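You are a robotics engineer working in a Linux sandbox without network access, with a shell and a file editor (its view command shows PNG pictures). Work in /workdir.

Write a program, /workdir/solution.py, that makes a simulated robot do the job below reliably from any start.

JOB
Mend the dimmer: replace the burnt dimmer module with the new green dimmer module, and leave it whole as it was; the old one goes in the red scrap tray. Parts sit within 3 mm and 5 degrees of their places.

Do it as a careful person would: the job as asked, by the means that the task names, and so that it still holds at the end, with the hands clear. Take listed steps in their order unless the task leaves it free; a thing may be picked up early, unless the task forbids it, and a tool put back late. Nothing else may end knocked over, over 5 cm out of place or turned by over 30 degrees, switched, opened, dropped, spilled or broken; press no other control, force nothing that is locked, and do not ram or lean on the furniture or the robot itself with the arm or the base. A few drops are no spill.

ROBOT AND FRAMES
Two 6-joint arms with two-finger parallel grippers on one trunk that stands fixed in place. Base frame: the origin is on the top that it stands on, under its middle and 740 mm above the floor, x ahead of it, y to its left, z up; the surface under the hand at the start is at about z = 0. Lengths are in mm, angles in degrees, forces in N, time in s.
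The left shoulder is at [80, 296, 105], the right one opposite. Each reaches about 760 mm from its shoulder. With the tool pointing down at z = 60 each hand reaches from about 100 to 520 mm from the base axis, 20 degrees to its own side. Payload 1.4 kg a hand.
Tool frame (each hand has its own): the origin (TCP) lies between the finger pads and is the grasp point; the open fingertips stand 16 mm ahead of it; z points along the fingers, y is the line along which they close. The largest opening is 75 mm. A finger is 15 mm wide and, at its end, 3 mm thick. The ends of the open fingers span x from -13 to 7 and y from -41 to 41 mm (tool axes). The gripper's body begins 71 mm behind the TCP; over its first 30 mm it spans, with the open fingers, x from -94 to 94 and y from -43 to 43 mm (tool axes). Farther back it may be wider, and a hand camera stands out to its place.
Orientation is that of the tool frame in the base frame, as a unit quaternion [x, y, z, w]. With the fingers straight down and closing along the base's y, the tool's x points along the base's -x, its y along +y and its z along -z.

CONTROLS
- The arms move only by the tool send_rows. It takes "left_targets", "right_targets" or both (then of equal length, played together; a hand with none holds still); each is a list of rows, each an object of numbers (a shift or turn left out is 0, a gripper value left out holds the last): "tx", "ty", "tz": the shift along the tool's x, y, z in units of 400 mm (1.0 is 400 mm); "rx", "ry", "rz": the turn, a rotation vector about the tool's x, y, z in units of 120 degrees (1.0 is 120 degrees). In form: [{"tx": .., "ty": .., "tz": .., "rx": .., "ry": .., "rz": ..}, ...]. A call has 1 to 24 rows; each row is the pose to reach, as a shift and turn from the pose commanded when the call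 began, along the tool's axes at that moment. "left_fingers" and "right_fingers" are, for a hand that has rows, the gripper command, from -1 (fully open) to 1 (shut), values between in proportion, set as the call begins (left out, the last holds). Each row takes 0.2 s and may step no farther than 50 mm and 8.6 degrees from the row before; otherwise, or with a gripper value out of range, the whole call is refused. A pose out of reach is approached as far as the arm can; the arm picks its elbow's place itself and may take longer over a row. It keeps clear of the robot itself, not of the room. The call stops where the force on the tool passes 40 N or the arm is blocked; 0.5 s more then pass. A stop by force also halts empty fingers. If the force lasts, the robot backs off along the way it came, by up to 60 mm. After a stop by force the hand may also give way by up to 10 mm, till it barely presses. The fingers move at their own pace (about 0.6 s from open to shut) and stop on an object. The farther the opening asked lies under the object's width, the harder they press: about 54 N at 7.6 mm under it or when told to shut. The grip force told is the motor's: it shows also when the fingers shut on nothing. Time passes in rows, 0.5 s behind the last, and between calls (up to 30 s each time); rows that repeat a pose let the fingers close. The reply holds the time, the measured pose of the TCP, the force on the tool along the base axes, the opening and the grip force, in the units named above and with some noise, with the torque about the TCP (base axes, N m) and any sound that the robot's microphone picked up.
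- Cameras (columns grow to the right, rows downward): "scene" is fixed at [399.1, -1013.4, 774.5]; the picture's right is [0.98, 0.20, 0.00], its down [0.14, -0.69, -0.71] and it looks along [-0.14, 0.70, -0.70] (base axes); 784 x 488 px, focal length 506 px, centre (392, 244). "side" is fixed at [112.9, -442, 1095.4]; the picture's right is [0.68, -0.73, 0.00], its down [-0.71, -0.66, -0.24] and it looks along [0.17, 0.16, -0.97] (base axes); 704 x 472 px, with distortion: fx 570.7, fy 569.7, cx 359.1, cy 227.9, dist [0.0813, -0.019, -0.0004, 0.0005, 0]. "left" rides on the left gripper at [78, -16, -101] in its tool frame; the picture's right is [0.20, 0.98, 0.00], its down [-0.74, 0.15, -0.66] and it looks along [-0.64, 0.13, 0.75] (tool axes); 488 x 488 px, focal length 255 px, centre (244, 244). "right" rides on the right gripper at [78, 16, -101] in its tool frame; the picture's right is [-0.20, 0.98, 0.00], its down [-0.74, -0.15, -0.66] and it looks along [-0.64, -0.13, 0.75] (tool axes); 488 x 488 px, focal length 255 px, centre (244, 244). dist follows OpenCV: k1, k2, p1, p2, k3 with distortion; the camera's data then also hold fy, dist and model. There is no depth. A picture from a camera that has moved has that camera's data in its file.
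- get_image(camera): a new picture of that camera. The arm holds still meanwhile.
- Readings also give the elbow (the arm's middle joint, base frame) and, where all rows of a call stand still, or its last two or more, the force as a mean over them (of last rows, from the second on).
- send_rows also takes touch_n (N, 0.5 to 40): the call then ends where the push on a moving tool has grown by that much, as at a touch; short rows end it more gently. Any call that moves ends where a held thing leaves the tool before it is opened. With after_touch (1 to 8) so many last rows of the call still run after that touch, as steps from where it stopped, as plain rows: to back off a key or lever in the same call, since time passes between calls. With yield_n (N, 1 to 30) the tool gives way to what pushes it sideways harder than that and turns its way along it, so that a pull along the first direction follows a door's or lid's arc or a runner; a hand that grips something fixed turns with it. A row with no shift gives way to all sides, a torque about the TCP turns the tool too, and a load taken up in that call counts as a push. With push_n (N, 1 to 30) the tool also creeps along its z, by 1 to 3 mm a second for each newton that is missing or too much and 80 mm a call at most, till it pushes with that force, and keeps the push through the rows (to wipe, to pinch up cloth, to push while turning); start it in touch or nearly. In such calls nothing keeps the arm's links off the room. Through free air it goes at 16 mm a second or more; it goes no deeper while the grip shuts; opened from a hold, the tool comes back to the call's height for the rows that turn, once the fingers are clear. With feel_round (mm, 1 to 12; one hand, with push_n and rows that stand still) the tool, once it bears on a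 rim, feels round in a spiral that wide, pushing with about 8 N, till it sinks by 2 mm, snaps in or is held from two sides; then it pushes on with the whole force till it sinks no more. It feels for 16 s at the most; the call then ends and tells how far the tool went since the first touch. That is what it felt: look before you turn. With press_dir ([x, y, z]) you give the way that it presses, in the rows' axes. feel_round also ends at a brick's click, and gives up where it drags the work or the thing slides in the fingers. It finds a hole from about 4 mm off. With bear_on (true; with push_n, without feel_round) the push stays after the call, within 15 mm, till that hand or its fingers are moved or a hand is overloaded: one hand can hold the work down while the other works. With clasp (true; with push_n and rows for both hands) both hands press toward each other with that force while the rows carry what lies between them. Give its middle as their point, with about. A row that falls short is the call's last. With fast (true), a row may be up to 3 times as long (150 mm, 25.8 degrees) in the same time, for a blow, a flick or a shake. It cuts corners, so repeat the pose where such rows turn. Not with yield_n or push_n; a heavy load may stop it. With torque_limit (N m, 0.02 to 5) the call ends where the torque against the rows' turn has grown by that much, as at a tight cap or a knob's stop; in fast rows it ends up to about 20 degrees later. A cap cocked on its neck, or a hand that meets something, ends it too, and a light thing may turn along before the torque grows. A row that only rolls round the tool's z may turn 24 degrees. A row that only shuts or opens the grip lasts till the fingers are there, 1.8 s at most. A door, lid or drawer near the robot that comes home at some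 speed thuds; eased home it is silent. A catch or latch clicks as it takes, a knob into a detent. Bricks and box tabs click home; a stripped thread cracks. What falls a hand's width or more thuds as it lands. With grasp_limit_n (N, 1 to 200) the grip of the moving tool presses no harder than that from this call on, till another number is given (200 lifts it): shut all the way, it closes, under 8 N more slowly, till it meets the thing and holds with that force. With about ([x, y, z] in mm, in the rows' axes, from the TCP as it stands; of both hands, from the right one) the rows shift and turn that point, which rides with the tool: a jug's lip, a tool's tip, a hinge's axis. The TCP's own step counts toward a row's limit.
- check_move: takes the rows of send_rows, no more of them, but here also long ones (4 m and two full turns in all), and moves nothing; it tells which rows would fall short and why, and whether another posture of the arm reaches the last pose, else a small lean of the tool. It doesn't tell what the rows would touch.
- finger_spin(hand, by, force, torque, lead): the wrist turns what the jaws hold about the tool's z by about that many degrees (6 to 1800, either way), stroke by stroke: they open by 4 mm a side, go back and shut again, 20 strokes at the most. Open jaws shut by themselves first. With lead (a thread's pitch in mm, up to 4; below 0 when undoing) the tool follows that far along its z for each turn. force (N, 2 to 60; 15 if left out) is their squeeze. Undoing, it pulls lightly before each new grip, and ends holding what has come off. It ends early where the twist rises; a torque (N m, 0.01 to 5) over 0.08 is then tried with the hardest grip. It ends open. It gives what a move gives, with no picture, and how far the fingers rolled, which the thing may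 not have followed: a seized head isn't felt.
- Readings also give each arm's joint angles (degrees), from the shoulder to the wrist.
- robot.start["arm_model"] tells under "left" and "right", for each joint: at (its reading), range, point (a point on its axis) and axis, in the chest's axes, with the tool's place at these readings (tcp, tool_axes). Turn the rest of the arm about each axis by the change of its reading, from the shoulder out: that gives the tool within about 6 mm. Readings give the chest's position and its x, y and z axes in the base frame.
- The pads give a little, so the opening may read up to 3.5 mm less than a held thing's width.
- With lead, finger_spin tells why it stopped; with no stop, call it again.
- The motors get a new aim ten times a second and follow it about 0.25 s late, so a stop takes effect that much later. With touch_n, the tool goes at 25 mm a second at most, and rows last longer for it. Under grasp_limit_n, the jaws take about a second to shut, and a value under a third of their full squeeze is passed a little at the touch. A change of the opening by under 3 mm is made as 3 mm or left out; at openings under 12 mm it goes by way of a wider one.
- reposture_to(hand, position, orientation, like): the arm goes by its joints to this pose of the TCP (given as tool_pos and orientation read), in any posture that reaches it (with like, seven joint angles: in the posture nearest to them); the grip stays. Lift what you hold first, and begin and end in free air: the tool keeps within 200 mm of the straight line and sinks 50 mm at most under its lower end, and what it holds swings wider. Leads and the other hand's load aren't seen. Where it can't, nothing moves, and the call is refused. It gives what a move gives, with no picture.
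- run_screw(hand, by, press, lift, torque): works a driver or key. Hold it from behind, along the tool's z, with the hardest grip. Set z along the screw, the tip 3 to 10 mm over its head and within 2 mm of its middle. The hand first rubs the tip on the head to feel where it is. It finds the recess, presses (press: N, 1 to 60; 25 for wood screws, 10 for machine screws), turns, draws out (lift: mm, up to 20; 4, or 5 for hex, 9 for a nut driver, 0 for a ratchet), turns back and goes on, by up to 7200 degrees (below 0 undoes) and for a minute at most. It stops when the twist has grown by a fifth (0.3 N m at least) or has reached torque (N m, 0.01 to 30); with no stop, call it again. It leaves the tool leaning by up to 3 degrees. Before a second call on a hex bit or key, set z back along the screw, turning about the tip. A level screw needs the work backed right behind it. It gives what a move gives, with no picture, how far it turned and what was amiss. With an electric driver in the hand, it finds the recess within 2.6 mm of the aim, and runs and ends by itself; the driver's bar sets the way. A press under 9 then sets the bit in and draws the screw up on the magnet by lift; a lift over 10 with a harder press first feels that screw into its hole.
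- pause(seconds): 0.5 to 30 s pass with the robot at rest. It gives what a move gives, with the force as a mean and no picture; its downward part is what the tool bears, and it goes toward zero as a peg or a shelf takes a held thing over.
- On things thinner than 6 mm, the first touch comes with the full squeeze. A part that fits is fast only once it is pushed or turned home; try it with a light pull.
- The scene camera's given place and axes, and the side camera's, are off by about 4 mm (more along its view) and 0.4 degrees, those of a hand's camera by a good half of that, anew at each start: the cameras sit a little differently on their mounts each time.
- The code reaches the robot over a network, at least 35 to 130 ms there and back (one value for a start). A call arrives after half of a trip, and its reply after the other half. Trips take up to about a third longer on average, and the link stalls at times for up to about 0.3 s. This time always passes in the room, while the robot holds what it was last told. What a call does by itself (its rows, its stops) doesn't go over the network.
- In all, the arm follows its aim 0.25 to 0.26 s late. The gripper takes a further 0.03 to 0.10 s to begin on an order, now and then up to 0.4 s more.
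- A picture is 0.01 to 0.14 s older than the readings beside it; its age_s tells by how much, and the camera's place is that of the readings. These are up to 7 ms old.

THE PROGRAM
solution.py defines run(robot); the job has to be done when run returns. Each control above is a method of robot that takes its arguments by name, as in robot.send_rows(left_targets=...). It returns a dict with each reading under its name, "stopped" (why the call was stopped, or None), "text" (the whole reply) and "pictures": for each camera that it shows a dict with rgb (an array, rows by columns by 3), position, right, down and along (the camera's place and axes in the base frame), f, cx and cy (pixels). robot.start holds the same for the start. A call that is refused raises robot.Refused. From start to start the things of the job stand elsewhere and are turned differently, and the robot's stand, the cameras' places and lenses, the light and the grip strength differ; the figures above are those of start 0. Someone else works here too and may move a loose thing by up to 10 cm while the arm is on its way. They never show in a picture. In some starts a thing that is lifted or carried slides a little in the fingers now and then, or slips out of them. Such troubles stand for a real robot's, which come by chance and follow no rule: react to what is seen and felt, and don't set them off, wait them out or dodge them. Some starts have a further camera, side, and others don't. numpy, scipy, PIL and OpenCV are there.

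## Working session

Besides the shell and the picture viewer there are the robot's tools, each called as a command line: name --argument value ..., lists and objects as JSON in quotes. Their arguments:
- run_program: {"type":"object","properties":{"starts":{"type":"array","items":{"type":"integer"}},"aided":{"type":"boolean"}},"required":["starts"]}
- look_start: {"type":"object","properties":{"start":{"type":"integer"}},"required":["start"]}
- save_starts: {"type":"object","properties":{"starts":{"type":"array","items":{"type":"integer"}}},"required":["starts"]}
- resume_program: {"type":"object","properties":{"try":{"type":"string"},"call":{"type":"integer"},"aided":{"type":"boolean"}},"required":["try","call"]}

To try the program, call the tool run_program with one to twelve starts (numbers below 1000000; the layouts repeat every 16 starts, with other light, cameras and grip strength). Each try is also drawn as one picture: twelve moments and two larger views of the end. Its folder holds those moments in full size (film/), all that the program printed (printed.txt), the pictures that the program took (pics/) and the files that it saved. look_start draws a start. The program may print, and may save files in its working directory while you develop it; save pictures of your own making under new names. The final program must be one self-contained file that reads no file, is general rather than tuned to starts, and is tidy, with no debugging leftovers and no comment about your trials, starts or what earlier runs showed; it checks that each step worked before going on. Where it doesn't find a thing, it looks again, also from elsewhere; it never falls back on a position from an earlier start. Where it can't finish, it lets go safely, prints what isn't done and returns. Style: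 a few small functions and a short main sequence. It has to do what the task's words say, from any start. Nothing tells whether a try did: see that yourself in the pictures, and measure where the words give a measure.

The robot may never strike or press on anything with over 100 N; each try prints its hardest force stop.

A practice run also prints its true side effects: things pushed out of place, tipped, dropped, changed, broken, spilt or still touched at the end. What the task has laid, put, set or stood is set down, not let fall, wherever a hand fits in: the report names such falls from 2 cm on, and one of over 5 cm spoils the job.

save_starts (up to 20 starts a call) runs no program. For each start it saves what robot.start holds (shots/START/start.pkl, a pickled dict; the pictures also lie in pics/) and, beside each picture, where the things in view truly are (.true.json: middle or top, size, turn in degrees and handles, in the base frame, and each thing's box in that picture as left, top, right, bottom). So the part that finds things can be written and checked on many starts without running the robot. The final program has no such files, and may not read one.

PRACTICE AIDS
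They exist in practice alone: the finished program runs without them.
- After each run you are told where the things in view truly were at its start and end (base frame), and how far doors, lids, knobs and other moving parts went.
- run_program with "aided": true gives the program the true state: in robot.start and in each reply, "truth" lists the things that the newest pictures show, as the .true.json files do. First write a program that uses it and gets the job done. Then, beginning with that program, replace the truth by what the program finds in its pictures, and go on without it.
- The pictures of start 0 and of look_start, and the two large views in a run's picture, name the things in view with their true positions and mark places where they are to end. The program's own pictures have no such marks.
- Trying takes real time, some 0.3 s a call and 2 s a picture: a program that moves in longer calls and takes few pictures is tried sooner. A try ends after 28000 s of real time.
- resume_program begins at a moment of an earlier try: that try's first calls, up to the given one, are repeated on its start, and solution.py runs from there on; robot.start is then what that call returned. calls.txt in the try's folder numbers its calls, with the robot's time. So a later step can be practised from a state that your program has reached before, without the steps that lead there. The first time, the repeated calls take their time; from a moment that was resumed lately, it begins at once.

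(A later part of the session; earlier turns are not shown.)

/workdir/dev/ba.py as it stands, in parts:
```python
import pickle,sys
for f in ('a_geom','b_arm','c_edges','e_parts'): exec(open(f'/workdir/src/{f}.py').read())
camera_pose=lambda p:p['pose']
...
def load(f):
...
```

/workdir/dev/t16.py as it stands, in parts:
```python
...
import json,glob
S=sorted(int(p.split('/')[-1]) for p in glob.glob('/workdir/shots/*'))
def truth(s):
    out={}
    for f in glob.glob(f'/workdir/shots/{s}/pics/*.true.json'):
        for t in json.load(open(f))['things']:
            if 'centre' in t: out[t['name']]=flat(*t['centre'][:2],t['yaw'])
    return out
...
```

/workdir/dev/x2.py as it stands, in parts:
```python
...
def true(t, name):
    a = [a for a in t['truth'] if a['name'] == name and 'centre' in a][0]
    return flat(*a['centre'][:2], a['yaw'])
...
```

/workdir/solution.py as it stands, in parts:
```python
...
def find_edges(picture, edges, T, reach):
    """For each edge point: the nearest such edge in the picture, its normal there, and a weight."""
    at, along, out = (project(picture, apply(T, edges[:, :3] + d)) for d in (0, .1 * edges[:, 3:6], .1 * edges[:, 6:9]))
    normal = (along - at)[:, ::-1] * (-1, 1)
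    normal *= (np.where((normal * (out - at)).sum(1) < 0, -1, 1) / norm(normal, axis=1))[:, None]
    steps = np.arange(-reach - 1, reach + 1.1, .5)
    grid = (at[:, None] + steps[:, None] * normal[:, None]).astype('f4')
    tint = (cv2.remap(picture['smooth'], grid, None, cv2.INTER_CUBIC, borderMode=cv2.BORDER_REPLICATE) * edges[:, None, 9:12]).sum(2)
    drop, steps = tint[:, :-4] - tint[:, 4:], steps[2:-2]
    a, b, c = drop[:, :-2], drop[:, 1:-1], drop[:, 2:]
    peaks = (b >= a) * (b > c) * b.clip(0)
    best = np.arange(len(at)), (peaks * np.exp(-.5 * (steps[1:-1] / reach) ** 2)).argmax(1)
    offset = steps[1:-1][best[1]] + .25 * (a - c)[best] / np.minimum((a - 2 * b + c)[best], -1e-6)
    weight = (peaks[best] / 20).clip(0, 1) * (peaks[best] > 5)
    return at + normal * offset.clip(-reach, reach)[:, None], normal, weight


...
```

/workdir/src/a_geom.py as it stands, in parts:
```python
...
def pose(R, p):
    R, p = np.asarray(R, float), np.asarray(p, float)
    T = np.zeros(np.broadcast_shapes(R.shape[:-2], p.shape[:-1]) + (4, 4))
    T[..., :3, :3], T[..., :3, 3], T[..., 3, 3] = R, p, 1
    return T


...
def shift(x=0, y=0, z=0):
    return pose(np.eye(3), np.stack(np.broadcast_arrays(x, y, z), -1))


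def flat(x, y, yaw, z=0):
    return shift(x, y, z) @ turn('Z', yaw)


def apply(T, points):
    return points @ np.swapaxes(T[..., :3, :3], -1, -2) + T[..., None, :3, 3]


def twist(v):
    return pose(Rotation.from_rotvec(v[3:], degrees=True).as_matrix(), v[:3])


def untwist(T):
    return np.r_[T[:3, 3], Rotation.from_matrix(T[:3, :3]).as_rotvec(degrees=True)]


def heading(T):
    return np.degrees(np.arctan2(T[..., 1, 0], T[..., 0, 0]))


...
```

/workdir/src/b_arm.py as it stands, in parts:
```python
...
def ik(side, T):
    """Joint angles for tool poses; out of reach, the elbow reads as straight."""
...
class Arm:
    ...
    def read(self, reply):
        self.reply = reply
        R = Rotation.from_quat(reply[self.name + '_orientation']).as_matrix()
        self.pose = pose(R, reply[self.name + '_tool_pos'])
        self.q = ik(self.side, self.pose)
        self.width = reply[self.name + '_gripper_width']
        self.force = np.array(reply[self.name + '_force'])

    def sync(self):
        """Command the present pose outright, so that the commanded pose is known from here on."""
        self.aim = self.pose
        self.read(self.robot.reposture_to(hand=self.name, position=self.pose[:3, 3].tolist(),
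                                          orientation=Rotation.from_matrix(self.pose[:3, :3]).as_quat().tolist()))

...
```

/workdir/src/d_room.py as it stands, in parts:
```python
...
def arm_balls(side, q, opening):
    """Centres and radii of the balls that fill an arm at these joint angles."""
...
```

View /workdir/v/m.png

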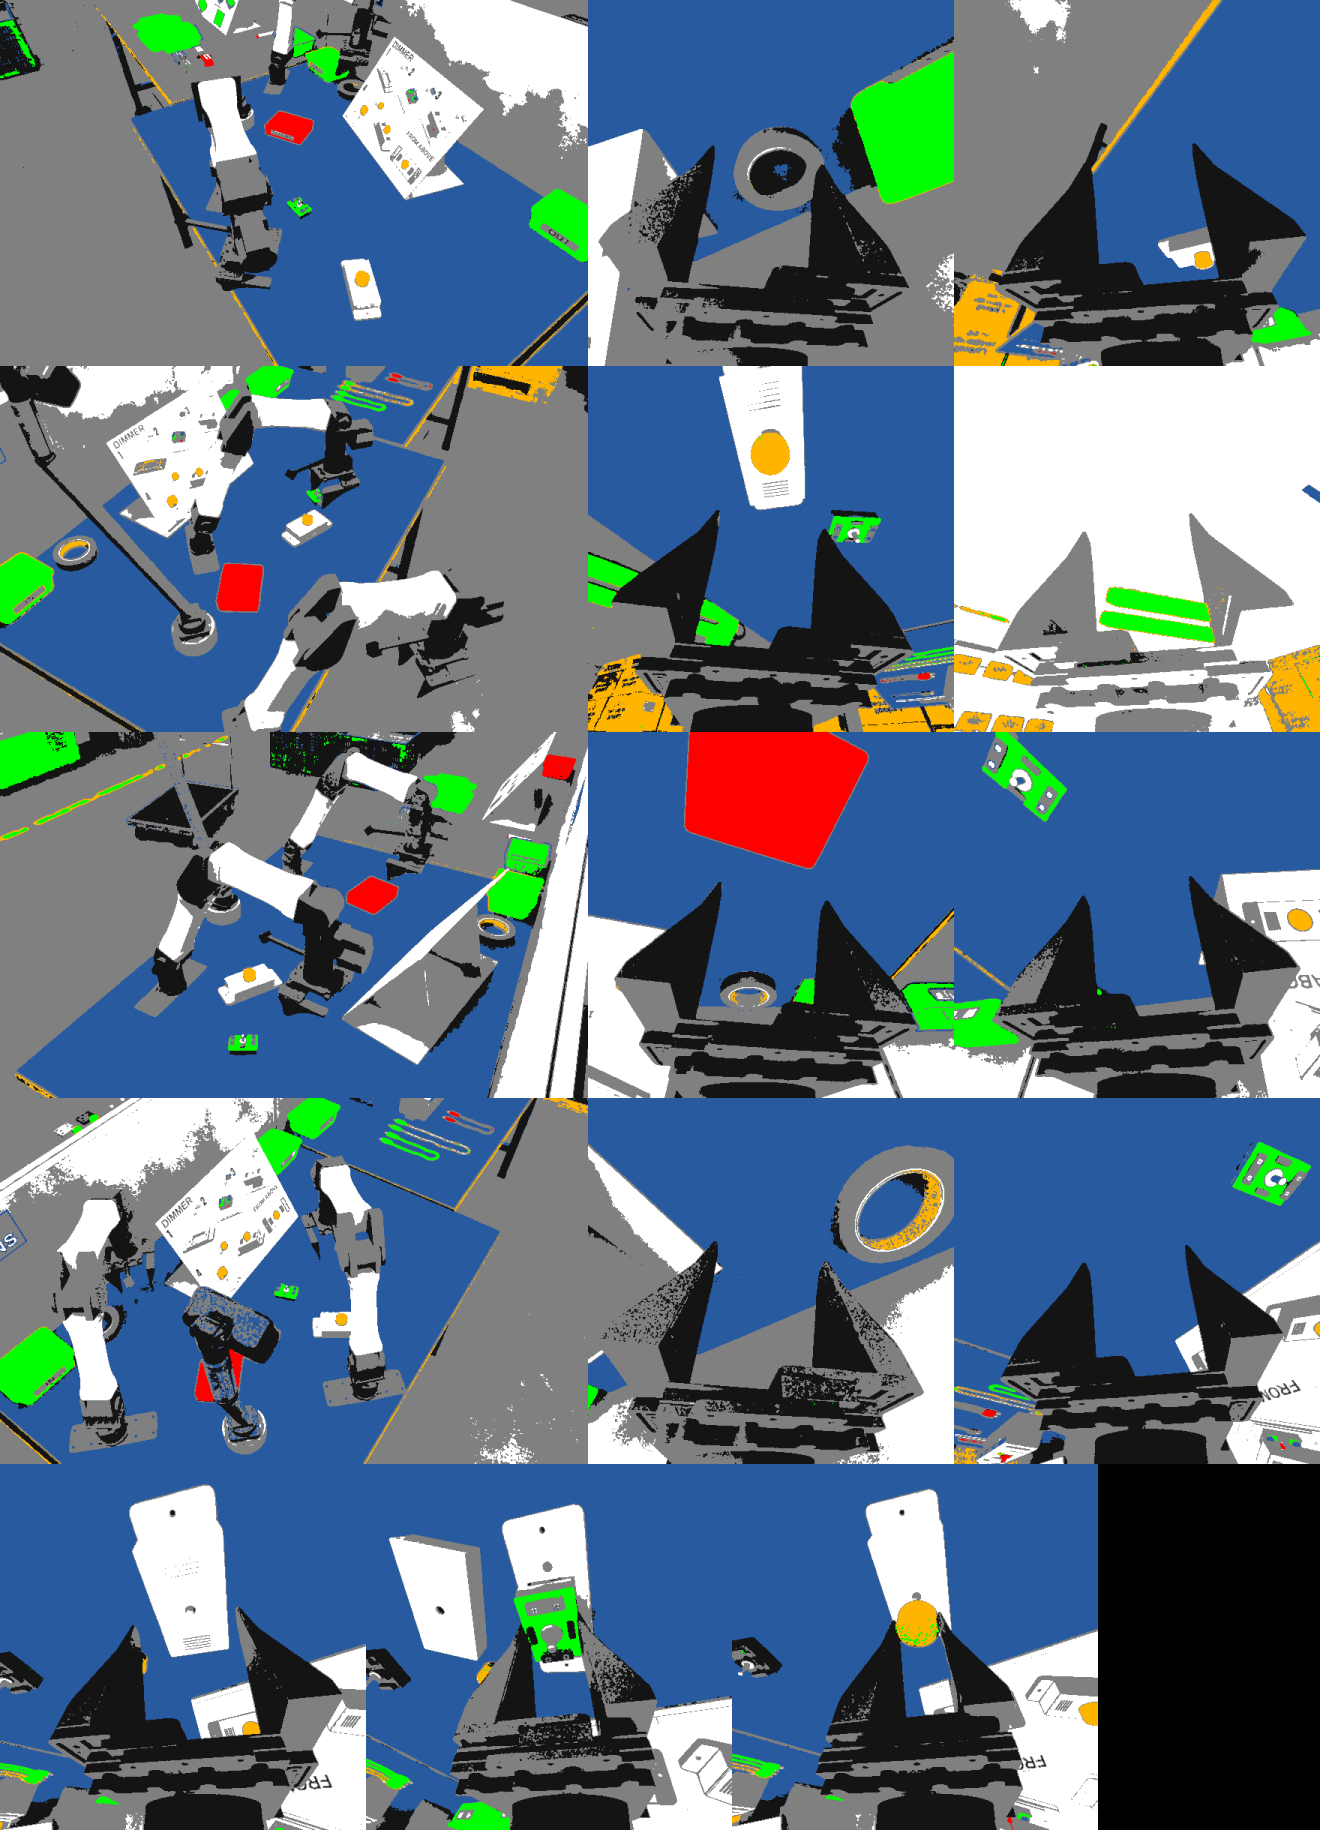

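```bash
cd /workdir; mkdir -p old; cp -r src old/src_v1
cat > src/c_edges.py <<'EOF'


# ---------------------------------------------------------------- shapes: edges to be seen and convex solids

BOTH = (-1, 1)
BENCH, PALE, TAN, RED, GREEN, DARK, OTHER = 2 ** np.arange(7)
LIGHTER, COOLER, WARMER, WHITER = np.array([[.5, .35, .15], [0, .2, .8], [1, 0, -.8], [1, 0, 0]])
YELLOWER, GREENER, BLUER, REDDER = np.array([[.7, .3, -1], [-.3, 1, -.7], [-.3, -.6, .9], [1, -.5, -.5]])


def line(a, b, out, tint):
    """Edge points as rows: place, way along, way out, the tint that is stronger inside, and a flag."""
    a, b = np.array(a, float), np.array(b, float)
    count = max(2, int(norm(b - a) / 2 + .37))
    places = a + ((np.arange(count) + .5) / count)[:, None] * (b - a)
    return np.c_[places, np.tile(np.r_[(b - a) / norm(b - a), out, tint, 0], (count, 1))]


def rect(a, b, z, tint, x=0, y=0, corner=1.5):
    long = [line((x + corner - a, y + s * b, z), (x + a - corner, y + s * b, z), (0, s, 0), tint) for s in BOTH]
    short = [line((x + s * a, y + corner - b, z), (x + s * a, y + b - corner, z), (s, 0, 0), tint) for s in BOTH]
    return np.vstack(long + short)


def ring(r, z, tint, x=0, y=0):
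    angle = np.linspace(0, 2 * np.pi, max(10, int(3 * r + .37)), endpoint=False)
    out = np.c_[np.cos(angle), np.sin(angle), 0 * angle]
    return np.c_[out * r + (x, y, z), np.cross((0, 0, 1), out), out, np.tile(np.r_[tint, 0], (len(out), 1))]


def outline(edges):
    """Flag top edges that show only where the side below them is turned away."""
    return np.c_[edges[:, :12], np.ones(len(edges))]


def block(a, b, low, high, x=0, y=0):
    """A solid as rows: a face's normal and its distance from the origin."""
    return np.c_[np.r_[np.eye(3), -np.eye(3)], [a + x, b + y, high, a - x, b - y, -low]]


def drum(r, low, high):
    angle = np.arange(16) * np.pi / 8
    sides = np.c_[np.cos(angle), np.sin(angle), 0 * angle, 0 * angle + .98 * r]
    return np.r_[sides, [[0, 0, 1, high], [0, 0, -1, -low]]]


class Shape:
    """Its origin lies under its middle; size is its half length, half width and height."""

    def __init__(self, size, colour, solids, edges=(), hull=None):
        self.size, self.colour, self.solids = np.array(size, float), colour, solids
        self.edges = np.vstack([np.zeros((0, 13)), *edges])
        self.hull = block(*size[:2], 0, size[2]) if hull is None else hull
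        self.corners = np.array([(x, y, z) for x in BOTH for y in BOTH for z in (0, 1)]) * self.size

    def under(self, top, z):
        """This shape with another one seated on it at height z."""
        lifted = [solid + np.c_[0 * solid[:, :3], z * solid[:, 2]] for solid in top.solids]
        return Shape(np.maximum(self.size, top.size + (0, 0, z)), self.colour | top.colour, self.solids + lifted,
                     [self.edges, top.edges + z * np.eye(13)[2]])

    def entry(self, eye, points):
        """How far on the way from the eye to each point the shape is met (1 at the point, inf if never)."""
        met = np.full(len(points), np.inf)
        for solid in self.solids:
            rate = (points - eye) @ solid[:, :3].T + 1e-9
            share = (solid[:, 3] - .3 - solid[:, :3] @ eye) / rate
            near, far = np.where(rate < 0, share, 0).max(1), np.where(rate > 0, share, np.inf).min(1)
            met = np.minimum(met, np.where(near < far, near, np.inf))
        return met
EOF
cat > src/e_parts.py <<'EOF'


FLOOR, EAR, RIM, KNOB_SEAT, SHAFT = 4, 8, 12, 34, 43
PLATE = Shape((73, 29.5, EAR), PALE, [block(73, 29.5, 0, 7.5)],
              [outline(rect(73, 29.5, 7.5, LIGHTER, corner=8)), rect(73, 29.5, .3, WARMER, corner=8),
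               *(ring(2.1, 7.8, -LIGHTER, 63 * s) for s in BOTH)])
BASE = Shape((73, 29.5, RIM), PALE, PLATE.solids + [block(49.8, 26.8, EAR, 11.5)],
             [PLATE.edges, rect(29.3, 19.3, RIM, -LIGHTER), *(ring(3.8, RIM, -LIGHTER, 39 * s) for s in BOTH)])
BOARD = [block(29, 19, 0, 18.1), drum(7.45, 18, 23.6), drum(2.9, 23, 38.5),
         *(block(4.25, 12.85, 18, 23.8, 22 * s) for s in BOTH), *(block(7.8, 2.85, 18, 22, 0, 13.9 * s) for s in BOTH)]
POT = [rect(29, 19, 1.6, -COOLER), outline(ring(7.45, 23.6, WHITER)), outline(ring(2.7, 38.7, WHITER))]
OLD = Shape((29, 19, 39), DARK, BOARD, POT + [outline(rect(29.1, 19.05, 18.1, -COOLER))])
NEW = Shape((29, 19, 39), GREEN, BOARD,
            POT + [outline(rect(29.1, 19.05, 18.1, GREENER)), rect(29.1, 19.05, 17, GREENER)]
            + [edges for s in BOTH for edges in (
                outline(rect(4.25, 12.85, 23.8, BLUER, 22 * s, 0, 1)), rect(4.25, 12.85, 18.1, BLUER, 22 * s, 0, 1),
                rect(7.8, 2.85, 18.1, -GREENER, 0, 13.9 * s, 1), *(ring(2.6, 24.2, WHITER, 22 * s, 7 * t) for t in BOTH))])
LID = Shape((52.5, 29.5, 25), PALE, [block(52.5, 29.5, 0, 23.9)],
            [outline(rect(52.5, 29.5, 23.9, LIGHTER)), ring(4.2, 25, -LIGHTER),
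             *(line((x * s, -13, 25), (x * s, 13, 25), (out * s, 0, 0), -LIGHTER)
               for s in BOTH for x, out in ((29.2, -1), (44.6, 1)))])
COVER = Shape(LID.size, PALE, LID.solids, [LID.edges, rect(52.5, 29.5, 0, WARMER)])
KNOB = Shape((16, 16, 18), TAN, [drum(15.5, 0, 15)], [outline(ring(15.7, 16, YELLOWER)), ring(15.7, 0, YELLOWER)])
COVERED = PLATE.under(LID, EAR)
WHOLE = COVERED.under(KNOB, KNOB_SEAT)
TRAY = Shape((65, 50, 30), RED, [block(65, 50, 0, 29)],
             [outline(rect(65, 50, 29, REDDER, corner=8)), rect(65, 50, 1, REDDER, corner=8)])
EASEL = np.r_[block(210, 97, 0, 265), [[0, -.891, .454, 86]]]
LEAFLET = Shape((210, 97, 265), PALE | TAN, [np.r_[EASEL, [[0, .891, -.454, -80]]], block(170, 97, 0, 3)], hull=EASEL)
FINGER = np.array([(7, 0, 16), (7, 2, 16), (8, 26, -60), (-70, 0, -60)], float)
FINGERS = Shape((0, 0, 0), DARK, [],
                [line(np.multiply(a, (1, s, 1)), np.multiply(b, (1, s, 1)), (0, out * s, 0), -COOLER) for s in BOTH
                 for a, b, out in (((-7.4, 36.45, 8), (-37.55, 38.25, -25), -1), ((7.55, 39.15, 13), (7.45, 42.2, -3), 1),
                                   ((7.7, 42.3, -10), (7.6, 54.85, -40), 1))])
EOF
cat > src/f_see.py <<'EOF'


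# ---------------------------------------------------------------- finding shapes in pictures

class Picture:
    """A picture with its camera's pose, each pixel's colour class, and a mask of what it shows clearly."""

    def __init__(self, data):
        self.data = data
        axes = Rotation.from_matrix(np.c_[data['right'], data['down'], data['along']])
        self.pose = pose(axes.as_matrix(), data['position'])
        self.smooth = cv2.GaussianBlur(data['rgb'].astype('f4'), (0, 0), .6)
        self.clear = np.zeros(self.smooth.shape[:2], 'u1')
        self.clear[4:-4, 4:-4] = 1
        r, g, b = np.log(self.smooth + 4).transpose(2, 0, 1)
        warm, green, light = r - b, g - (r + b) / 2, (r + g + b) / 3
        blue = (abs(warm + .42) < .25) & (abs(green - .05) < .08)
        light -= np.median(light[blue]) if blue.mean() > .05 else 4.4
        self.colour = np.select(
            [(green > .19) & (abs(warm + .3) < .55), (warm > .4) & (green < -.15), light < -.65, blue,
             (abs(warm - .65) < .3) & (green > .04), (abs(warm - .05) < .25) & (light > .3)],
            [GREEN, RED, DARK, BENCH, TAN, PALE], OTHER).astype('u1')

    def project(self, T, points):
        """The pixels of points that are carried by pose T."""
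        points = apply(inv(self.pose) @ T, points)
        xy = points[..., :2] / points[..., 2:].clip(1)
        if 'dist' in self.data:
            r2 = (xy ** 2).sum(-1, keepdims=True).clip(0, 1.5)
            xy = xy * (1 + self.data['dist'][0] * r2 + self.data['dist'][1] * r2 ** 2)
        return xy * (self.data['f'], self.data.get('fy', self.data['f'])) + (self.data['cx'] - .5, self.data['cy'] - .5)

    def classes(self, T, points):
        """The colour class at each point; 0 where the picture doesn't show it."""
        at = (self.project(T, points) + .5).clip(0, np.array(self.clear.shape[::-1]) - 1).astype(int)
        return (self.colour * self.clear)[at[..., 1], at[..., 0]]

    def hide(self, T, points):
        """Leave out the outline of these points."""
        hull = cv2.convexHull(np.int32(self.project(T, points).clip(-2000, 2000)))
        cv2.fillPoly(self.clear, [hull], 0)
        cv2.polylines(self.clear, [hull], True, 0, 5)

    def hide_balls(self, centres, radii):
        depths = apply(inv(self.pose), centres)[:, 2]
        for at, depth, r in zip(self.project(np.eye(4), centres), depths, radii):
            if depth > r and abs(at).max() < 1200:
                cv2.circle(self.clear, np.int32(at).tolist(), int(self.data['f'] * (r + 6) / depth), 0, -1)


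def spots(shape, eye, count):
    """Points on the shape and points on the bench round it, as seen from the eye."""
    rng = np.random.default_rng(0)
    aims = rng.uniform((-1, -1, 0), 1, (20 * count, 3)) * (shape.size + np.r_[1, 1, 0] * shape.size[1] * .6)
    met = shape.entry(eye, aims)
    points = eye + (aims - eye) * np.minimum(met, eye[2] / (eye[2] - aims[:, 2]))[:, None]
    return points[met < np.inf][:count], points[met == np.inf][:count]


def likeness(picture, shape, poses, on, off):
    """From 0 for bare bench to 2 where the shape's colour fills its outline and bench lies all round."""
    inside, outside = (picture.classes(poses, points) for points in (on, off))
    inside, outside = ((c & shape.colour > 0).mean(-1) - (c == BENCH).mean(-1) for c in (inside, outside))
    return inside - outside - .5 * abs(inside + outside)


def search(pictures, shape, middle, span, height=0):
    """Where, within span of the middle, the shape lies on the bench by its colour, and how well it matches."""
    rng = np.random.default_rng(0)
    step = np.array([.5 * shape.size[1], .5 * shape.size[1], 25, height])
    count = int(30 * np.prod(np.divide(span, step[0]) * (1, 1))) + 300
    tries = np.r_[middle[:2], 0, 0] + rng.uniform(-1, 1, (count, 4)) * np.r_[np.multiply(span, (1, 1)), 180, 0]
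    views = [spots(shape, np.array([0, 0, 9999.]), 30)] * len(pictures)
    for size in (.8, .5, .3, .4, .25, .15, .1, .06):
        scores = sum(likeness(picture, shape, flat(*tries.T), *view) for picture, view in zip(pictures, views))
        best = tries[np.argsort(-scores)[:60 if size > .4 else 10]]
        if size == .4:
            best = best[:1].repeat(10, 0)
            views = [spots(shape, (inv(flat(*best[0])) @ picture.pose)[:3, 3], 150) for picture in pictures]
        tries = np.r_[best, best.repeat(25, 0) + rng.normal(size=(25 * len(best), 4)) * step * size]
    return flat(*best[0]), scores.max()


def find_edges(picture, edges, T, reach):
    """For each edge point: the nearest such edge in the picture, its normal there, and a weight."""
    at, along, out = (picture.project(T, edges[:, :3] + d) for d in (0, .1 * edges[:, 3:6], .1 * edges[:, 6:9]))
    normal = (along - at)[:, ::-1] * (-1, 1)
    normal *= (np.where((normal * (out - at)).sum(1) < 0, -1, 1) / norm(normal, axis=1))[:, None]
    steps = np.arange(-reach - 1, reach + 1.1, .5)
    grid = (at[:, None] + steps[:, None] * normal[:, None]).astype('f4')
    across = cv2.remap(picture.smooth, grid, None, cv2.INTER_CUBIC, borderMode=cv2.BORDER_REPLICATE)
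    tint = (across * edges[:, None, 9:12]).sum(2)
    drop, steps = tint[:, :-4] - tint[:, 4:], steps[3:-3]
    a, b, c = drop[:, :-2], drop[:, 1:-1], drop[:, 2:]
    peaks = (b >= a) * (b > c) * b.clip(0)
    best = np.arange(len(at)), (peaks * np.exp(-.5 * (steps / reach) ** 2)).argmax(1)
    offset = steps[best[1]] + .25 * (a - c)[best] / np.minimum((a - 2 * b + c)[best], -1e-6)
    weight = (peaks[best] / 20).clip(0, 1) * (peaks[best] > 5)
    return at + normal * offset.clip(-reach, reach)[:, None], normal, weight


def edges_in_view(picture, shape, T):
    edges, eye = shape.edges, (inv(T) @ picture.pose)[:3, 3]
    facing = ((eye - edges[:, :3]) * edges[:, 6:9]).sum(1) * edges[:, 12] > 0
    return edges[(picture.classes(T, edges[:, :3]) > 0) & ~facing & (shape.entry(eye, edges[:, :3]) > 1)]


def fit(picture, shape, guess, reaches=(8, 6, 4, 3, 2, 2), doubt=(10, 10, 10, 3, 3, 3)):
    """The shape's pose near the guess by its edges, and the share of them that the picture bears out."""
    T, prior = guess, np.diag(1 / np.array(doubt, float) ** 2)
    probes = np.array([twist(v) for v in np.r_[np.zeros((1, 6)), np.eye(6) * 1e-3]])
    for reach in reaches:
        seen = edges_in_view(picture, shape, T)
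        if len(seen) < 15:
            return guess, 0
        found, normal, weight = find_edges(picture, seen, T, reach)
        for narrow in (3, 6, 9, 12):
            miss = ((picture.project(T @ probes, seen[:, :3]) - found) * normal).sum(-1)
            slope, miss = (miss[1:] - miss[0]) / 1e-3, miss[0]
            trust = weight / (1 + (miss / max(.4, reach / narrow)) ** 2) ** 2
            pull = slope @ (trust * miss) + prior @ untwist(inv(guess) @ T)
            T = T @ twist(-np.linalg.solve((slope * trust) @ slope.T + prior, pull))
    return T, np.mean((weight > 0) & (abs(miss) < 1))


def best_fit(picture, shape, guess, **options):
    """The best of the fits from the guess and from round about it."""
    best = guess, 0
    for nudge in [(0, 0, 0)] + [4 * k * s * axis for k in (1, 2) for axis in np.eye(3) for s in BOTH]:
        best = max(best, fit(picture, shape, guess @ shift(*nudge), **options), key=lambda result: result[1])
        if best[1] > .88:
            break
    return best
EOF
cat > dev/lib.py <<'EOF'
import pickle,sys,json,glob,time
for f in ('a_geom','b_arm','c_edges','e_parts','f_see','d_room'): exec(open(f'/workdir/src/{f}.py').read())
np.set_printoptions(precision=2, suppress=True, linewidth=170)
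S=sorted(int(p.split('/')[-1]) for p in glob.glob('/workdir/shots/*'))
def truth(s):
    out={}
    for f in glob.glob(f'/workdir/shots/{s}/pics/*.true.json'):
        for t in json.load(open(f))['things']:
            if 'centre' in t: out[t['name']]=flat(*t['centre'][:2],t['yaw'])
    return out
def sheet(ims,cols,out='/workdir/v/m.png',sc=1):
    ims=list(ims)
    while len(ims)%cols: ims.append(np.zeros_like(ims[0]))
    im=np.vstack([np.hstack(ims[i:i+cols]) for i in range(0,len(ims),cols)])
    cv2.imwrite(out,cv2.resize(im,None,fx=sc,fy=sc,interpolation=cv2.INTER_AREA))
def draw(p,shape,W,size=600):
    V=edges_in_view(p,shape,W); uv=p.project(W,V[:,:3]); f,n,w=find_edges(p,V,W,2); e=((f-uv)*n).sum(1)
    lo=np.maximum(uv.min(0)-20,0).astype(int); hi=(uv.max(0)+20).astype(int)
    im=np.ascontiguousarray((p.data['rgb']*(.6+.4*p.clear[...,None])).astype('u1')[lo[1]:hi[1],lo[0]:hi[0],::-1]); sc=size/max(im.shape[:2])
    im=cv2.resize(im,None,fx=sc,fy=sc,interpolation=cv2.INTER_CUBIC)
    for q,a,b in zip(uv,e,w): cv2.circle(im,tuple(np.int32((q-lo+.5)*sc)),2,(0,255,0) if b>0 and abs(a)<.4 else (0,255,255) if b>0 and abs(a)<1 else (0,0,255),-1)
    return cv2.copyMakeBorder(im,0,max(0,size-im.shape[0]),0,max(0,size-im.shape[1]),0)[:size,:size]
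EOF
cat > dev/t18.py <<'EOF'
exec(open('/workdir/dev/lib.py').read())
POSTS=np.array([(0,0,z,24) for z in range(60,900,25)]+[(0,0,20,52)]+[(60,300*s,z,42) for s in BOTH for z in (20,60)],float)
def pics(s,cams):
    d=pickle.load(open(f'/workdir/shots/{s}/start.pkl','rb')); out=[]
    T={h:pose(Rotation.from_quat(d[h+'_orientation']).as_matrix(),d[h+'_tool_pos']) for h in ('left','right')}
    for c in cams:
        if c not in d['pictures']: continue
        p=Picture(d['pictures'][c]); p.hide_balls(POSTS[:,:3],POSTS[:,3])
        for h,side in (('left',1),('right',-1)):
            if h!=c: p.hide_balls(*arm_balls(side,ik(side,T[h]),75))
            else:
                p.clear[335:]=0
                for k in BOTH: p.hide(T[h],(FINGER+(0,37.5,0))*(1,k,1))
        out.append(p)
    return out
if __name__=='__main__':
  cams=sys.argv[1].split(',')
  for s in S:
    t=truth(s); P=pics(s,cams); row=f'{s:5d}'; t0=time.time()
    for n,sh in (('leaflet',LEAFLET),('scrap tray',TRAY),('dimmer base',WHOLE),('green dimmer module',NEW)):
        Q=P if sh is LEAFLET else [p for p in P if p.pose[2,3]>400]
        W,sc=search(Q,sh,(350,0),(420,750))
        if sh is LEAFLET:
            for p in P: p.hide(W,np.array([(x,y,z) for x in (-210,210) for y,z in ((-97,0),(97,0),(37,265))],float))
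        e=inv(t[n])@W if n in t else np.eye(4)*np.nan; a=heading(e); a=a if sh is LEAFLET else (a+90)%180-90
        row+=f' | {norm(e[:2,3]):5.0f} {a:5.0f} {sc:4.2f}{"!" if norm(e[:2,3])>25 or abs(a)>15 else " "}'
    print(row,f'{time.time()-t0:.1f}s',flush=True)
EOF
python dev/t18.py scene
```

```text
    0 |   120  -100 0.91! |     4    14 1.38  |     7    -1 1.79  |     8    22 0.92! 0.8s
    1 |   154  -119 0.61! |    51    86 0.55! |     9     1 1.87  |     5     4 1.09  0.6s
    2 |    72   145 0.42! |    14    -3 1.69  |    13     2 1.57  |   582    54 0.53! 0.6s
    3 |   125   112 0.41! |    20    90 0.88! |    43    88 0.59! |    66    43 0.18! 0.7s
    4 |    65  -142 0.84! |    12    -0 1.54  |    12    -2 1.34  |    11    -0 1.27  0.6s
    5 |   631  -148 0.28! |    35   -86 0.99! |    14     1 1.75  |    14     0 1.07  0.6s
    6 |    38   137 0.56! |    14    -3 1.45  |    14    -0 1.69  |   384   -23 0.76! 0.7s
    7 |    91   126 0.51! |     4     1 1.83  |     7     3 1.62  |     8    11 1.10  0.6s
    8 |    18   124 0.72! |     8    -4 0.90  |    23    28 1.35! |     7    -6 0.56  0.6s
    9 |    52   171 0.54! |    10   -14 0.99  |    17     0 1.80  |   431   -38 0.42! 0.7s
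   10 |   170   162 0.59! |    20    90 1.31! |   467   -77 0.23! |     7     6 1.08  0.6s
   11 |    29   159 0.68! |    19   -31 1.18! |   405    86 0.58! |     2   -12 0.51  0.6s
   12 |   157  -145 0.62! |    20     8 1.43  |    11     1 1.71  |   395    11 0.95! 0.6s
   13 |    33   157 0.36! |    15    -4 1.58  |    14     1 1.51  |    18    28 0.85! 0.7s
   14 |    85  -166 0.64! |    37   -37 1.13! |     8    -1 1.92  |     6    -2 1.10  0.6s
   15 |    46   170 0.59! |     3    -1 1.78  |     4    -0 1.62  |     4     3 1.02  0.6s
   16 |   104   155 0.58! |    16    17 0.94! |    18     5 1.58  |    18     2 1.12  0.8s
   17 |   157  -106 0.70! |    17    50 1.06! |    16    -4 1.55  |   493    11 0.41! 0.6s
   18 |   123  -126 0.65! |    12    12 0.81  |     5    12 0.95  |     1    -4 1.09  0.6s
   19 |    92  -168 0.67! |    18   -39 0.56! |    38    76 0.51! |     8     4 1.04  0.7s
   20 |    89     3 0.72! |    33    85 1.44! |    20     1 1.64  |    21    -4 0.99  0.6s
   21 |    21   133 0.66! |     8   -10 1.66  |     3     0 1.41  |     6   -25 0.86! 0.6s
   22 |    49    -1 0.57! |     9     4 1.44  |     9    -0 1.69  |     9     6 1.16  0.7s
   23 |    54   136 0.51! |    11     1 1.59  |     9    -2 1.72  |     8    11 1.10  0.6s
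   24 |    53  -178 0.13! |    10    -8 0.87  |     6     0 1.65  |     8   -87 0.80! 0.6s
   25 |    32   165 0.53! |     5    -6 1.13  |     5     1 1.84  |     5    10 1.09  0.6s
   26 |   139   146 0.49! |    10    89 1.23! |    15    -6 1.34  |    13     2 1.17  0.6s
   27 |   150  -166 0.24! |    20   -11 1.32  |    22     2 1.20  |    14    -0 0.93  0.6s
   28 |    63  -175 1.23! |    16   -90 0.82! |    10     1 1.66  |   425    70 1.12! 0.6s
   29 |    97  -134 0.60! |    41    -6 0.98! |    24     1 1.07  |    25     2 0.90  0.7s
   30 |    98  -133 0.68! |    26   -37 1.12! |     9    -0 1.86  |   459   -81 0.04! 0.6s
   31 |   135   144 0.81! |    11    -1 1.81  |    11    -0 1.60  |    10    38 0.82! 0.6s
 1000 |   239    54 0.50! |   279   -54 0.11! |     4    -2 1.56  |     5   -32 0.36! 0.7s
 2001 |   110  -100 0.71! |    17    33 1.02! |     9    -2 1.61  |   494    31 0.48! 0.6s
 3002 |   105   151 0.74! |    11    86 1.24! |    11    -7 1.16  |    15    11 1.01  0.6s
 4003 |    99   118 0.41! |    18    87 1.01! |    26   -44 0.74! |   180    74 0.17! 0.6s
```

```bash
cd /workdir; python - <<'EOF'
s=open('src/f_see.py').read()
a=s.index('def search('); b=s.index('def find_edges')
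s=s[:a]+'''def search(pictures, shape, middle, span, height=0, turns=180):
    """Where, within span of the middle, the shape lies on the bench by its colour, and how well it matches."""
    rng, found = np.random.default_rng(0), []
    step = np.array([.5 * shape.size[1], .5 * shape.size[1], 15, height])
    for yaw in range(0, turns, 30):
        best = np.array([[*middle[:2], yaw, 0]], float)
        tries = best + rng.uniform(-1, 1, (int(6 * span[0] * span[1] / step[0] ** 2), 4)) * (*span, 15, 0)
        for size, count in ((.8, 30), (.5, 60), (.3, 120), (.2, 120), (.1, 120), (.05, 120)):
            views = [spots(shape, (inv(flat(*best[0])) @ picture.pose)[:3, 3], count) for picture in pictures]
            scores = sum(likeness(picture, shape, flat(*tries.T), *view) for picture, view in zip(pictures, views))
            best = tries[np.argsort(-scores)[:int(30 * size) + 2]]
            tries = np.r_[best, best.repeat(15, 0) + rng.normal(size=(15 * len(best), 4)) * step * size]
        found.append((flat(*best[0]), scores.max()))
    return max(found, key=lambda result: result[1])


'''+s[b:]
s=s.replace("(20 * count, 3)","(6 * count, 3)")
open('src/f_see.py','w').write(s)
EOF
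sed -i 's/search(Q,sh,(350,0),(420,750))/search(Q,sh,(350,0),(420,750),turns=360 if sh is LEAFLET else 180)/' dev/t18.py; python dev/t18.py scene
```

```text
    0 |    70    15 1.07! |     7    -3 1.67  |     7     0 1.81  |     6     5 1.04  0.9s
    1 |   114    83 0.75! |    11    -6 1.17  |    10    -0 1.93  |    11     2 0.72  0.9s
    2 |    49     9 0.70! |    14    -2 1.82  |    13    -2 1.60  |    19    -6 0.98  0.9s
    3 |   155   -77 0.72! |     7    -5 0.82  |    18   -43 0.87! |   324   -59 0.32! 0.9s
    4 |    33    15 1.36! |    12    -1 1.51  |    13    -5 1.35  |    10     0 1.27  0.9s
    5 |    43     3 0.82! |    37   -45 1.02! |    15     1 1.80  |    11    -2 1.04  0.9s
    6 |    30   -14 1.10! |    18    -5 1.50  |    14    -1 1.72  |    14    -3 1.23  0.9s
    7 |    92   -46 0.72! |     5     2 1.86  |     7     3 1.70  |    13    11 1.05  0.9s
    8 |   124   -80 0.58! |     9    -2 1.09  |    47   -53 0.73! |    20   -67 0.49! 0.9s
    9 |   130   -48 0.80! |    12    -5 1.04  |    22    -5 0.75  |   560   -77 0.32! 0.9s
   10 |   103   -70 0.83! |     4    -0 1.35  |   494     0 0.26! |     4     7 1.10  0.9s
   11 |    55   -76 0.98! |     9    -0 1.10  |   405   -22 0.57! |    13   -45 0.25! 0.9s
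   12 |    39    83 0.75! |    11     1 1.48  |     9    -1 1.42  |     8    -0 1.15  0.9s
   13 |   100   134 0.57! |    15     0 1.62  |    15    -1 1.61  |    19     9 0.90  0.9s
   14 |   192    62 0.75! |    34   -74 1.23! |     8     1 1.86  |   264   -63 0.44! 0.9s
   15 |    77   -55 0.86! |     5     1 1.88  |     4    -0 1.68  |     5    -5 1.06  0.9s
   16 |    78     4 0.78! |    14    15 0.99  |    11    14 1.48  |    18     2 1.12  0.9s
   17 |   222   110 0.73! |    11     1 1.37  |    12    -3 1.45  |   441    -5 0.46! 0.9s
   18 |   127    20 0.88! |    22    82 0.85! |     3     6 1.04  |     2    -1 1.16  0.9s
   19 |    38   -16 0.80! |    18   -40 0.63! |     7    -2 1.00  |     9     3 1.13  0.9s
   20 |    50    -1 0.71! |    16     1 1.88  |    15     4 1.70  |    23    -2 1.15  0.9s
   21 |    50   -70 0.68! |     7     3 1.67  |     6    -2 1.53  |     3   -13 0.88  0.9s
   22 |   290  -177 0.71! |     9   -75 1.45! |     8     1 1.69  |     6     1 1.24  0.9s
   23 |    58   -58 0.82! |     6     2 1.62  |    11    -1 1.76  |    10    -4 1.22  0.9s
   24 |    91    -2 0.62! |    11   -16 0.87! |     6    -0 1.70  |     5    16 0.44! 0.9s
   25 |     3   -31 0.89! |    17   -12 1.23  |     2     2 1.85  |     6    -1 1.21  0.9s
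   26 |    59   -63 0.84! |    11    81 1.24! |   457   -13 0.35! |    19    15 1.14  0.9s
   27 |   231    76 0.70! |   304   -31 0.36! |   390    66 0.38! |    13     0 1.08  0.9s
   28 |    34     3 1.52! |     9     4 1.06  |     9     1 1.73  |     9    16 1.06! 0.9s
   29 |    61    24 0.76! |    50    80 1.20! |    28     1 1.11! |    29     8 1.04! 0.9s
   30 |   105    37 0.83! |    10    -1 1.45  |     8     2 1.93  |     9    -3 0.75  0.9s
   31 |   170   -66 0.99! |     9    -1 1.88  |    14     2 1.68  |     9    13 0.90  0.9s
 1000 |    90   -91 0.65! |    24   -83 1.26! |     9     6 0.97  |     4   -22 0.37! 0.9s
 2001 |   151    58 0.67! |     9    -8 1.28  |    12     2 1.49  |     6     1 0.85  0.9s
 3002 |    81   -64 0.95! |    10    88 1.27! |   411   -55 0.29! |    13    -6 1.23  0.9s
 4003 |    59     5 0.93! |     7     0 1.08  |     4     0 0.89  |     7     3 1.13  0.9s
```

```bash
cd /workdir; cat > dev/t19.py <<'EOF'
exec(open('/workdir/dev/t18.py').read().split("if __name__")[0])
ims=[]
for s in (0,14,22,27):
    t=truth(s); p=pics(s,['scene'])[0]; W=t['leaflet']; on,off=spots(LEAFLET,(inv(W)@p.pose)[:3,3],300)
    print(s,len(on),len(off),likeness(p,LEAFLET,W,on,off))
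    im=np.ascontiguousarray((p.data['rgb']*(.5+.5*p.clear[...,None])).astype('u1')[...,::-1])
    for P,c in ((on,(0,0,255)),(off,(0,255,0))):
        for q in p.project(W,P): cv2.circle(im,np.int32(q).tolist(),2,c,-1)
    ims.append(im)
sheet(ims,2)
EOF
python dev/t19.py
```

```text
0 300 300 0.8516666666666666
14 300 300 0.21500000000000002
22 300 300 0.5249999999999999
27 300 300 0.4366666666666666
```

View /workdir/v/m.png

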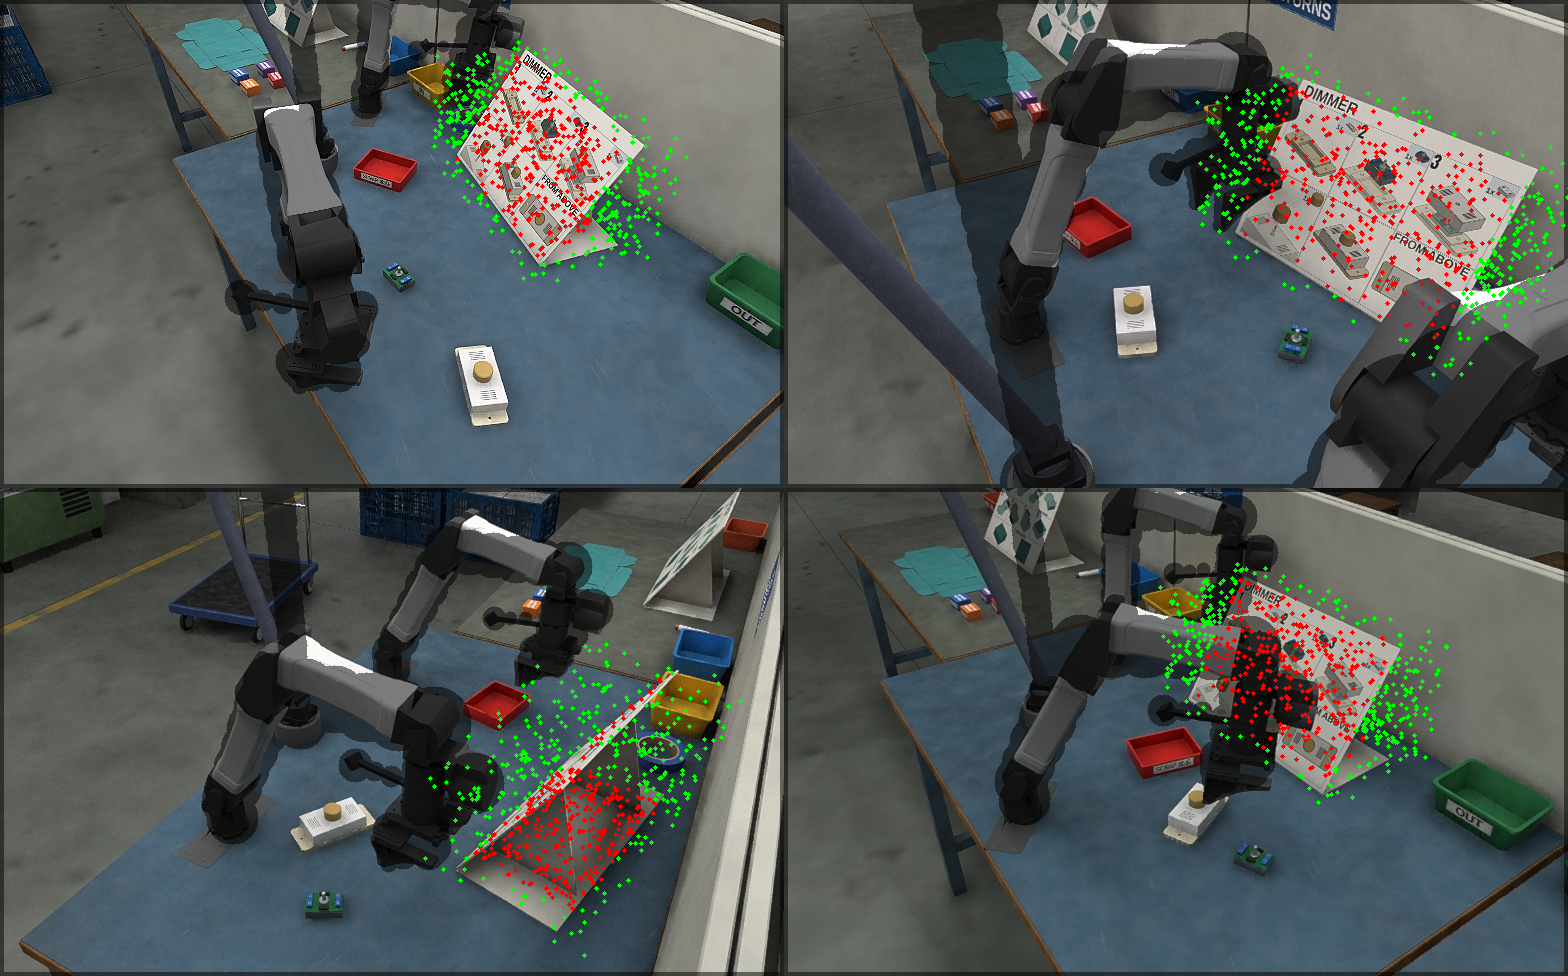

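```bash
cd /workdir; cat > dev/t19.py <<'EOF'
exec(open('/workdir/dev/lib.py').read())
P=[Picture(pickle.load(open(f'/workdir/shots/{s}/start.pkl','rb'))['pictures']['scene']) for s in S]
# mean colour stats of voxels in the plane y=0
X,Z=np.meshgrid(np.arange(-400,150,2.),np.arange(1200,-20,-2.)); G=np.dstack([X,0*X,Z]); acc=[];ok=[]
for p in P:
    uv=p.project(np.eye(4),G).astype('f4'); acc.append(cv2.remap(p.smooth,uv,None,cv2.INTER_LINEAR,borderValue=(np.nan,)*3))
m=np.nanmedian(acc,0); im=np.ascontiguousarray(np.nan_to_num(m*2).clip(0,255).astype('u1')[...,::-1])
for x in range(-400,150,100):
    for z in range(0,1200,100): cv2.drawMarker(im,((x+400)//2,(1200-z)//2),(0,0,255),cv2.MARKER_CROSS,6)
cv2.imwrite('/workdir/v/m.png',cv2.resize(im,None,fx=1.4,fy=1.4))
EOF
python dev/t19.py 2>/dev/null
```

```text
(no output)
```

View /workdir/v/m.png

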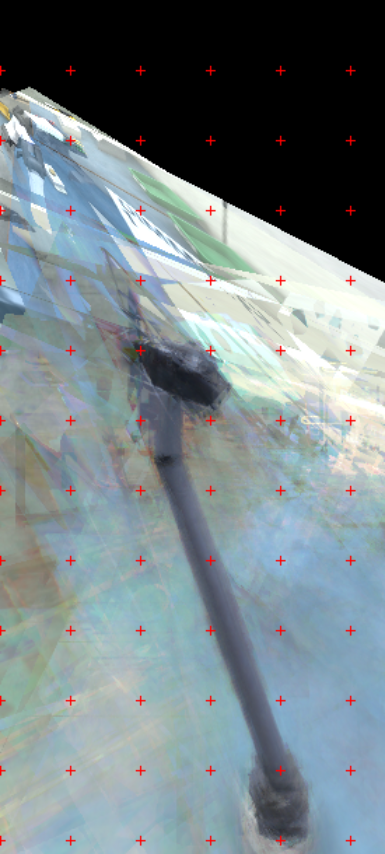

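```bash
cd /workdir; python - <<'EOF'
s=open('src/f_see.py').read()
a=s.index('def spots('); b=s.index('def find_edges')
s=s[:a]+'''def likeness(picture, shape, poses, edges, margin):
    """How well these edges part the shape's colour from the bench, at each pose."""
    kind = np.full(256, 2)
    kind[np.arange(256) & shape.colour > 0], kind[BENCH], kind[0] = 3, 1, 0
    inside, outside = (kind[picture.classes(poses, edges[:, :3] + s * margin * edges[:, 6:9])] for s in BOTH)
    return np.array([[0, 0, 0, 0], [-.3, -.3, -.3, -.3], [0, .3, 0, -.1], [.2, 1, .5, .1]])[inside, outside].mean(-1)


def search(pictures, shape, middle, span, height=0):
    """Where, within span of the middle, the shape lies on the bench by its colour, and how well it matches."""
    rng, step = np.random.default_rng(0), .4 * shape.size[1]
    tries = rng.uniform(-1, 1, (int(40 * span[0] * span[1] / step ** 2), 4)) * (*span, 180, 0) + (*middle[:2], 0, 0)
    for scale, kept in ((1, 200), (.7, 100), (.5, 50), (.35, 25), (.25, 12), (.18, 8), (.12, 5), (.12, 1)):
        edges = rng.permutation(shape.edges)[:int(30 / scale)]
        poses, margin = flat(*tries.T), max(scale * step, 3)
        scores = sum(likeness(picture, shape, poses, edges, margin) for picture in pictures)
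        best = tries[np.argsort(-scores)[:kept]]
        tries = np.r_[best, best.repeat(15, 0) + rng.normal(size=(15 * kept, 4)) * (step, step, 20, 2 * height) * scale * .6]
    return flat(*best[0]), scores.max()


'''+s[b:]
open('src/f_see.py','w').write(s)
s=open('src/e_parts.py').read()
a=s.index('EASEL'); b=s.index('FINGER =')
s=s[:a]+'''LEAFLET = Shape((210, 97, 265), PALE | TAN, [],
                [rect(210, 97, 0, LIGHTER), line((-210, 37, 265), (210, 37, 265), (0, .454, .891), LIGHTER),
                 *(line((210 * s, -97, 0), (210 * s, 37, 265), (s, 0, 0), LIGHTER) for s in BOTH)],
                hull=np.r_[block(210, 97, 0, 265), [[0, -.891, .454, 86]]])
'''+s[b:]
open('src/e_parts.py','w').write(s)
s=open('dev/t18.py').read()
a=s.index('POSTS'); b=s.index('def pics')
s=s[:a]+'''POSTS = np.array([(25 - .35 * z, 0, z, 24) for z in range(90, 600, 25)] + [(0, 0, z, 45) for z in (15, 55)]
                 + [(-145, 40 * s, 665, 65) for s in BOTH] + [(60, 300 * s, z, 42) for s in BOTH for z in (20, 60)])
'''+s[b:]
s=s.replace(",turns=360 if sh is LEAFLET else 180","")
open('dev/t18.py','w').write(s)
EOF
python dev/t18.py scene
```

```text
    0 |    12     0 0.43  |     7    -3 0.32  |    13    -0 0.35  |    11    14 0.24  1.6s
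    1 |    49    -0 0.24! |     5     2 0.20  |     8     0 0.44  |     4    -1 0.35  1.2s
    2 |    15     1 0.29  |    16    -0 0.38  |    14    -2 0.33  |   597   -62 0.16! 1.4s
    3 |     2    -1 0.39  |     7    -0 0.37  |     3     0 0.17  |    13     2 0.27  1.4s
    4 |    10     1 0.46  |    10     0 0.39  |    19     1 0.26  |    11    -0 0.30  1.2s
    5 |     8     1 0.31  |    18     1 0.19  |    15    -2 0.39  |    19     3 0.24  1.4s
    6 |    16     1 0.30  |    15     0 0.36  |    12    -0 0.32  |    21     4 0.29  1.3s
    7 |   166    90 0.18! |     7    -0 0.58  |     8     2 0.36  |    17    -4 0.25  1.2s
    8 |    15     1 0.37  |     9     1 0.34  |     9    -1 0.29  |     8    -2 0.14  1.3s
    9 |    14     0 0.39  |    14    -1 0.41  |    14     1 0.59  |    26     0 0.24! 1.2s
   10 |     8     1 0.28  |     4     0 0.42  |     6    -1 0.41  |     8     5 0.23  1.2s
   11 |     3     0 0.37  |     3     1 0.45  |     6     1 0.25  |     7    -4 0.20  1.3s
   12 |   163   -91 0.27! |    15    -2 0.42  |    10    -3 0.34  |    18     1 0.28  1.2s
   13 |    24    -1 0.21  |    13     0 0.40  |    14    -1 0.29  |    25    -8 0.16! 1.4s
   14 |    39   179 0.22! |    12    -1 0.31  |     9    -0 0.58  |    17    -0 0.30  1.3s
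   15 |     5    -0 0.35  |     3    -1 0.53  |     4     0 0.35  |     8     9 0.27  1.2s
   16 |     5     0 0.29  |    17    -1 0.18  |    21     1 0.32  |   293   -27 0.07! 1.4s
   17 |    54     0 0.22! |     3    -1 0.22  |     8    -2 0.44  |     4    -7 0.25  1.3s
   18 |     3     1 0.34  |     6     0 0.19  |     4     2 0.22  |    10    -1 0.25  1.2s
   19 |     1    -3 0.25  |   451   -31 0.06! |    16    -1 0.16  |   328   -66 0.10! 1.4s
   20 |    16     1 0.38  |    19     1 0.43  |    22     0 0.32  |    27    16 0.24! 1.2s
   21 |    10     1 0.32  |     9    -0 0.50  |     7     1 0.33  |    16    -2 0.19  1.4s
   22 |    11     0 0.29  |    12     1 0.34  |     8    -1 0.34  |    13     5 0.28  1.4s
   23 |    13     1 0.22  |     6    -0 0.44  |    16     7 0.30  |    13    -1 0.28  1.2s
   24 |   138   102 0.15! |     7    -1 0.14  |     8    -0 0.38  |    16    87 0.14! 1.4s
   25 |     9     1 0.43  |     2    -0 0.37  |     4     0 0.56  |    11     4 0.26  1.3s
   26 |    36   180 0.24! |     8     1 0.30  |    20     0 0.34  |    14     2 0.25  1.2s
   27 |    14     0 0.31  |    20    -1 0.40  |    17    -3 0.27  |    19    -1 0.26  1.4s
   28 |    22     0 0.42  |    15   -89 0.31! |     7    -0 0.39  |   430   -22 0.26! 1.2s
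   29 |    31    -1 0.41! |    43    -1 0.19! |    23     0 0.29  |    28    12 0.24! 1.6s
   30 |    13     0 0.42  |    13    -0 0.37  |     8     1 0.50  |    12     2 0.30  1.4s
   31 |    12    -0 0.30  |    12    -0 0.50  |    11     1 0.33  |    20    15 0.24  1.2s
 1000 |     1     0 0.31  |     5     0 0.23  |     5    -0 0.39  |    16    83 0.12! 1.5s
 2001 |    21     0 0.28  |     7     1 0.19  |     9    -0 0.50  |     2     1 0.24  1.4s
 3002 |    20     1 0.27  |    12     1 0.31  |    19    -1 0.30  |    10    -6 0.24  1.2s
 4003 |     7     0 0.38  |     8    -2 0.24  |     5    -1 0.20  |    16     0 0.30  1.4s
```

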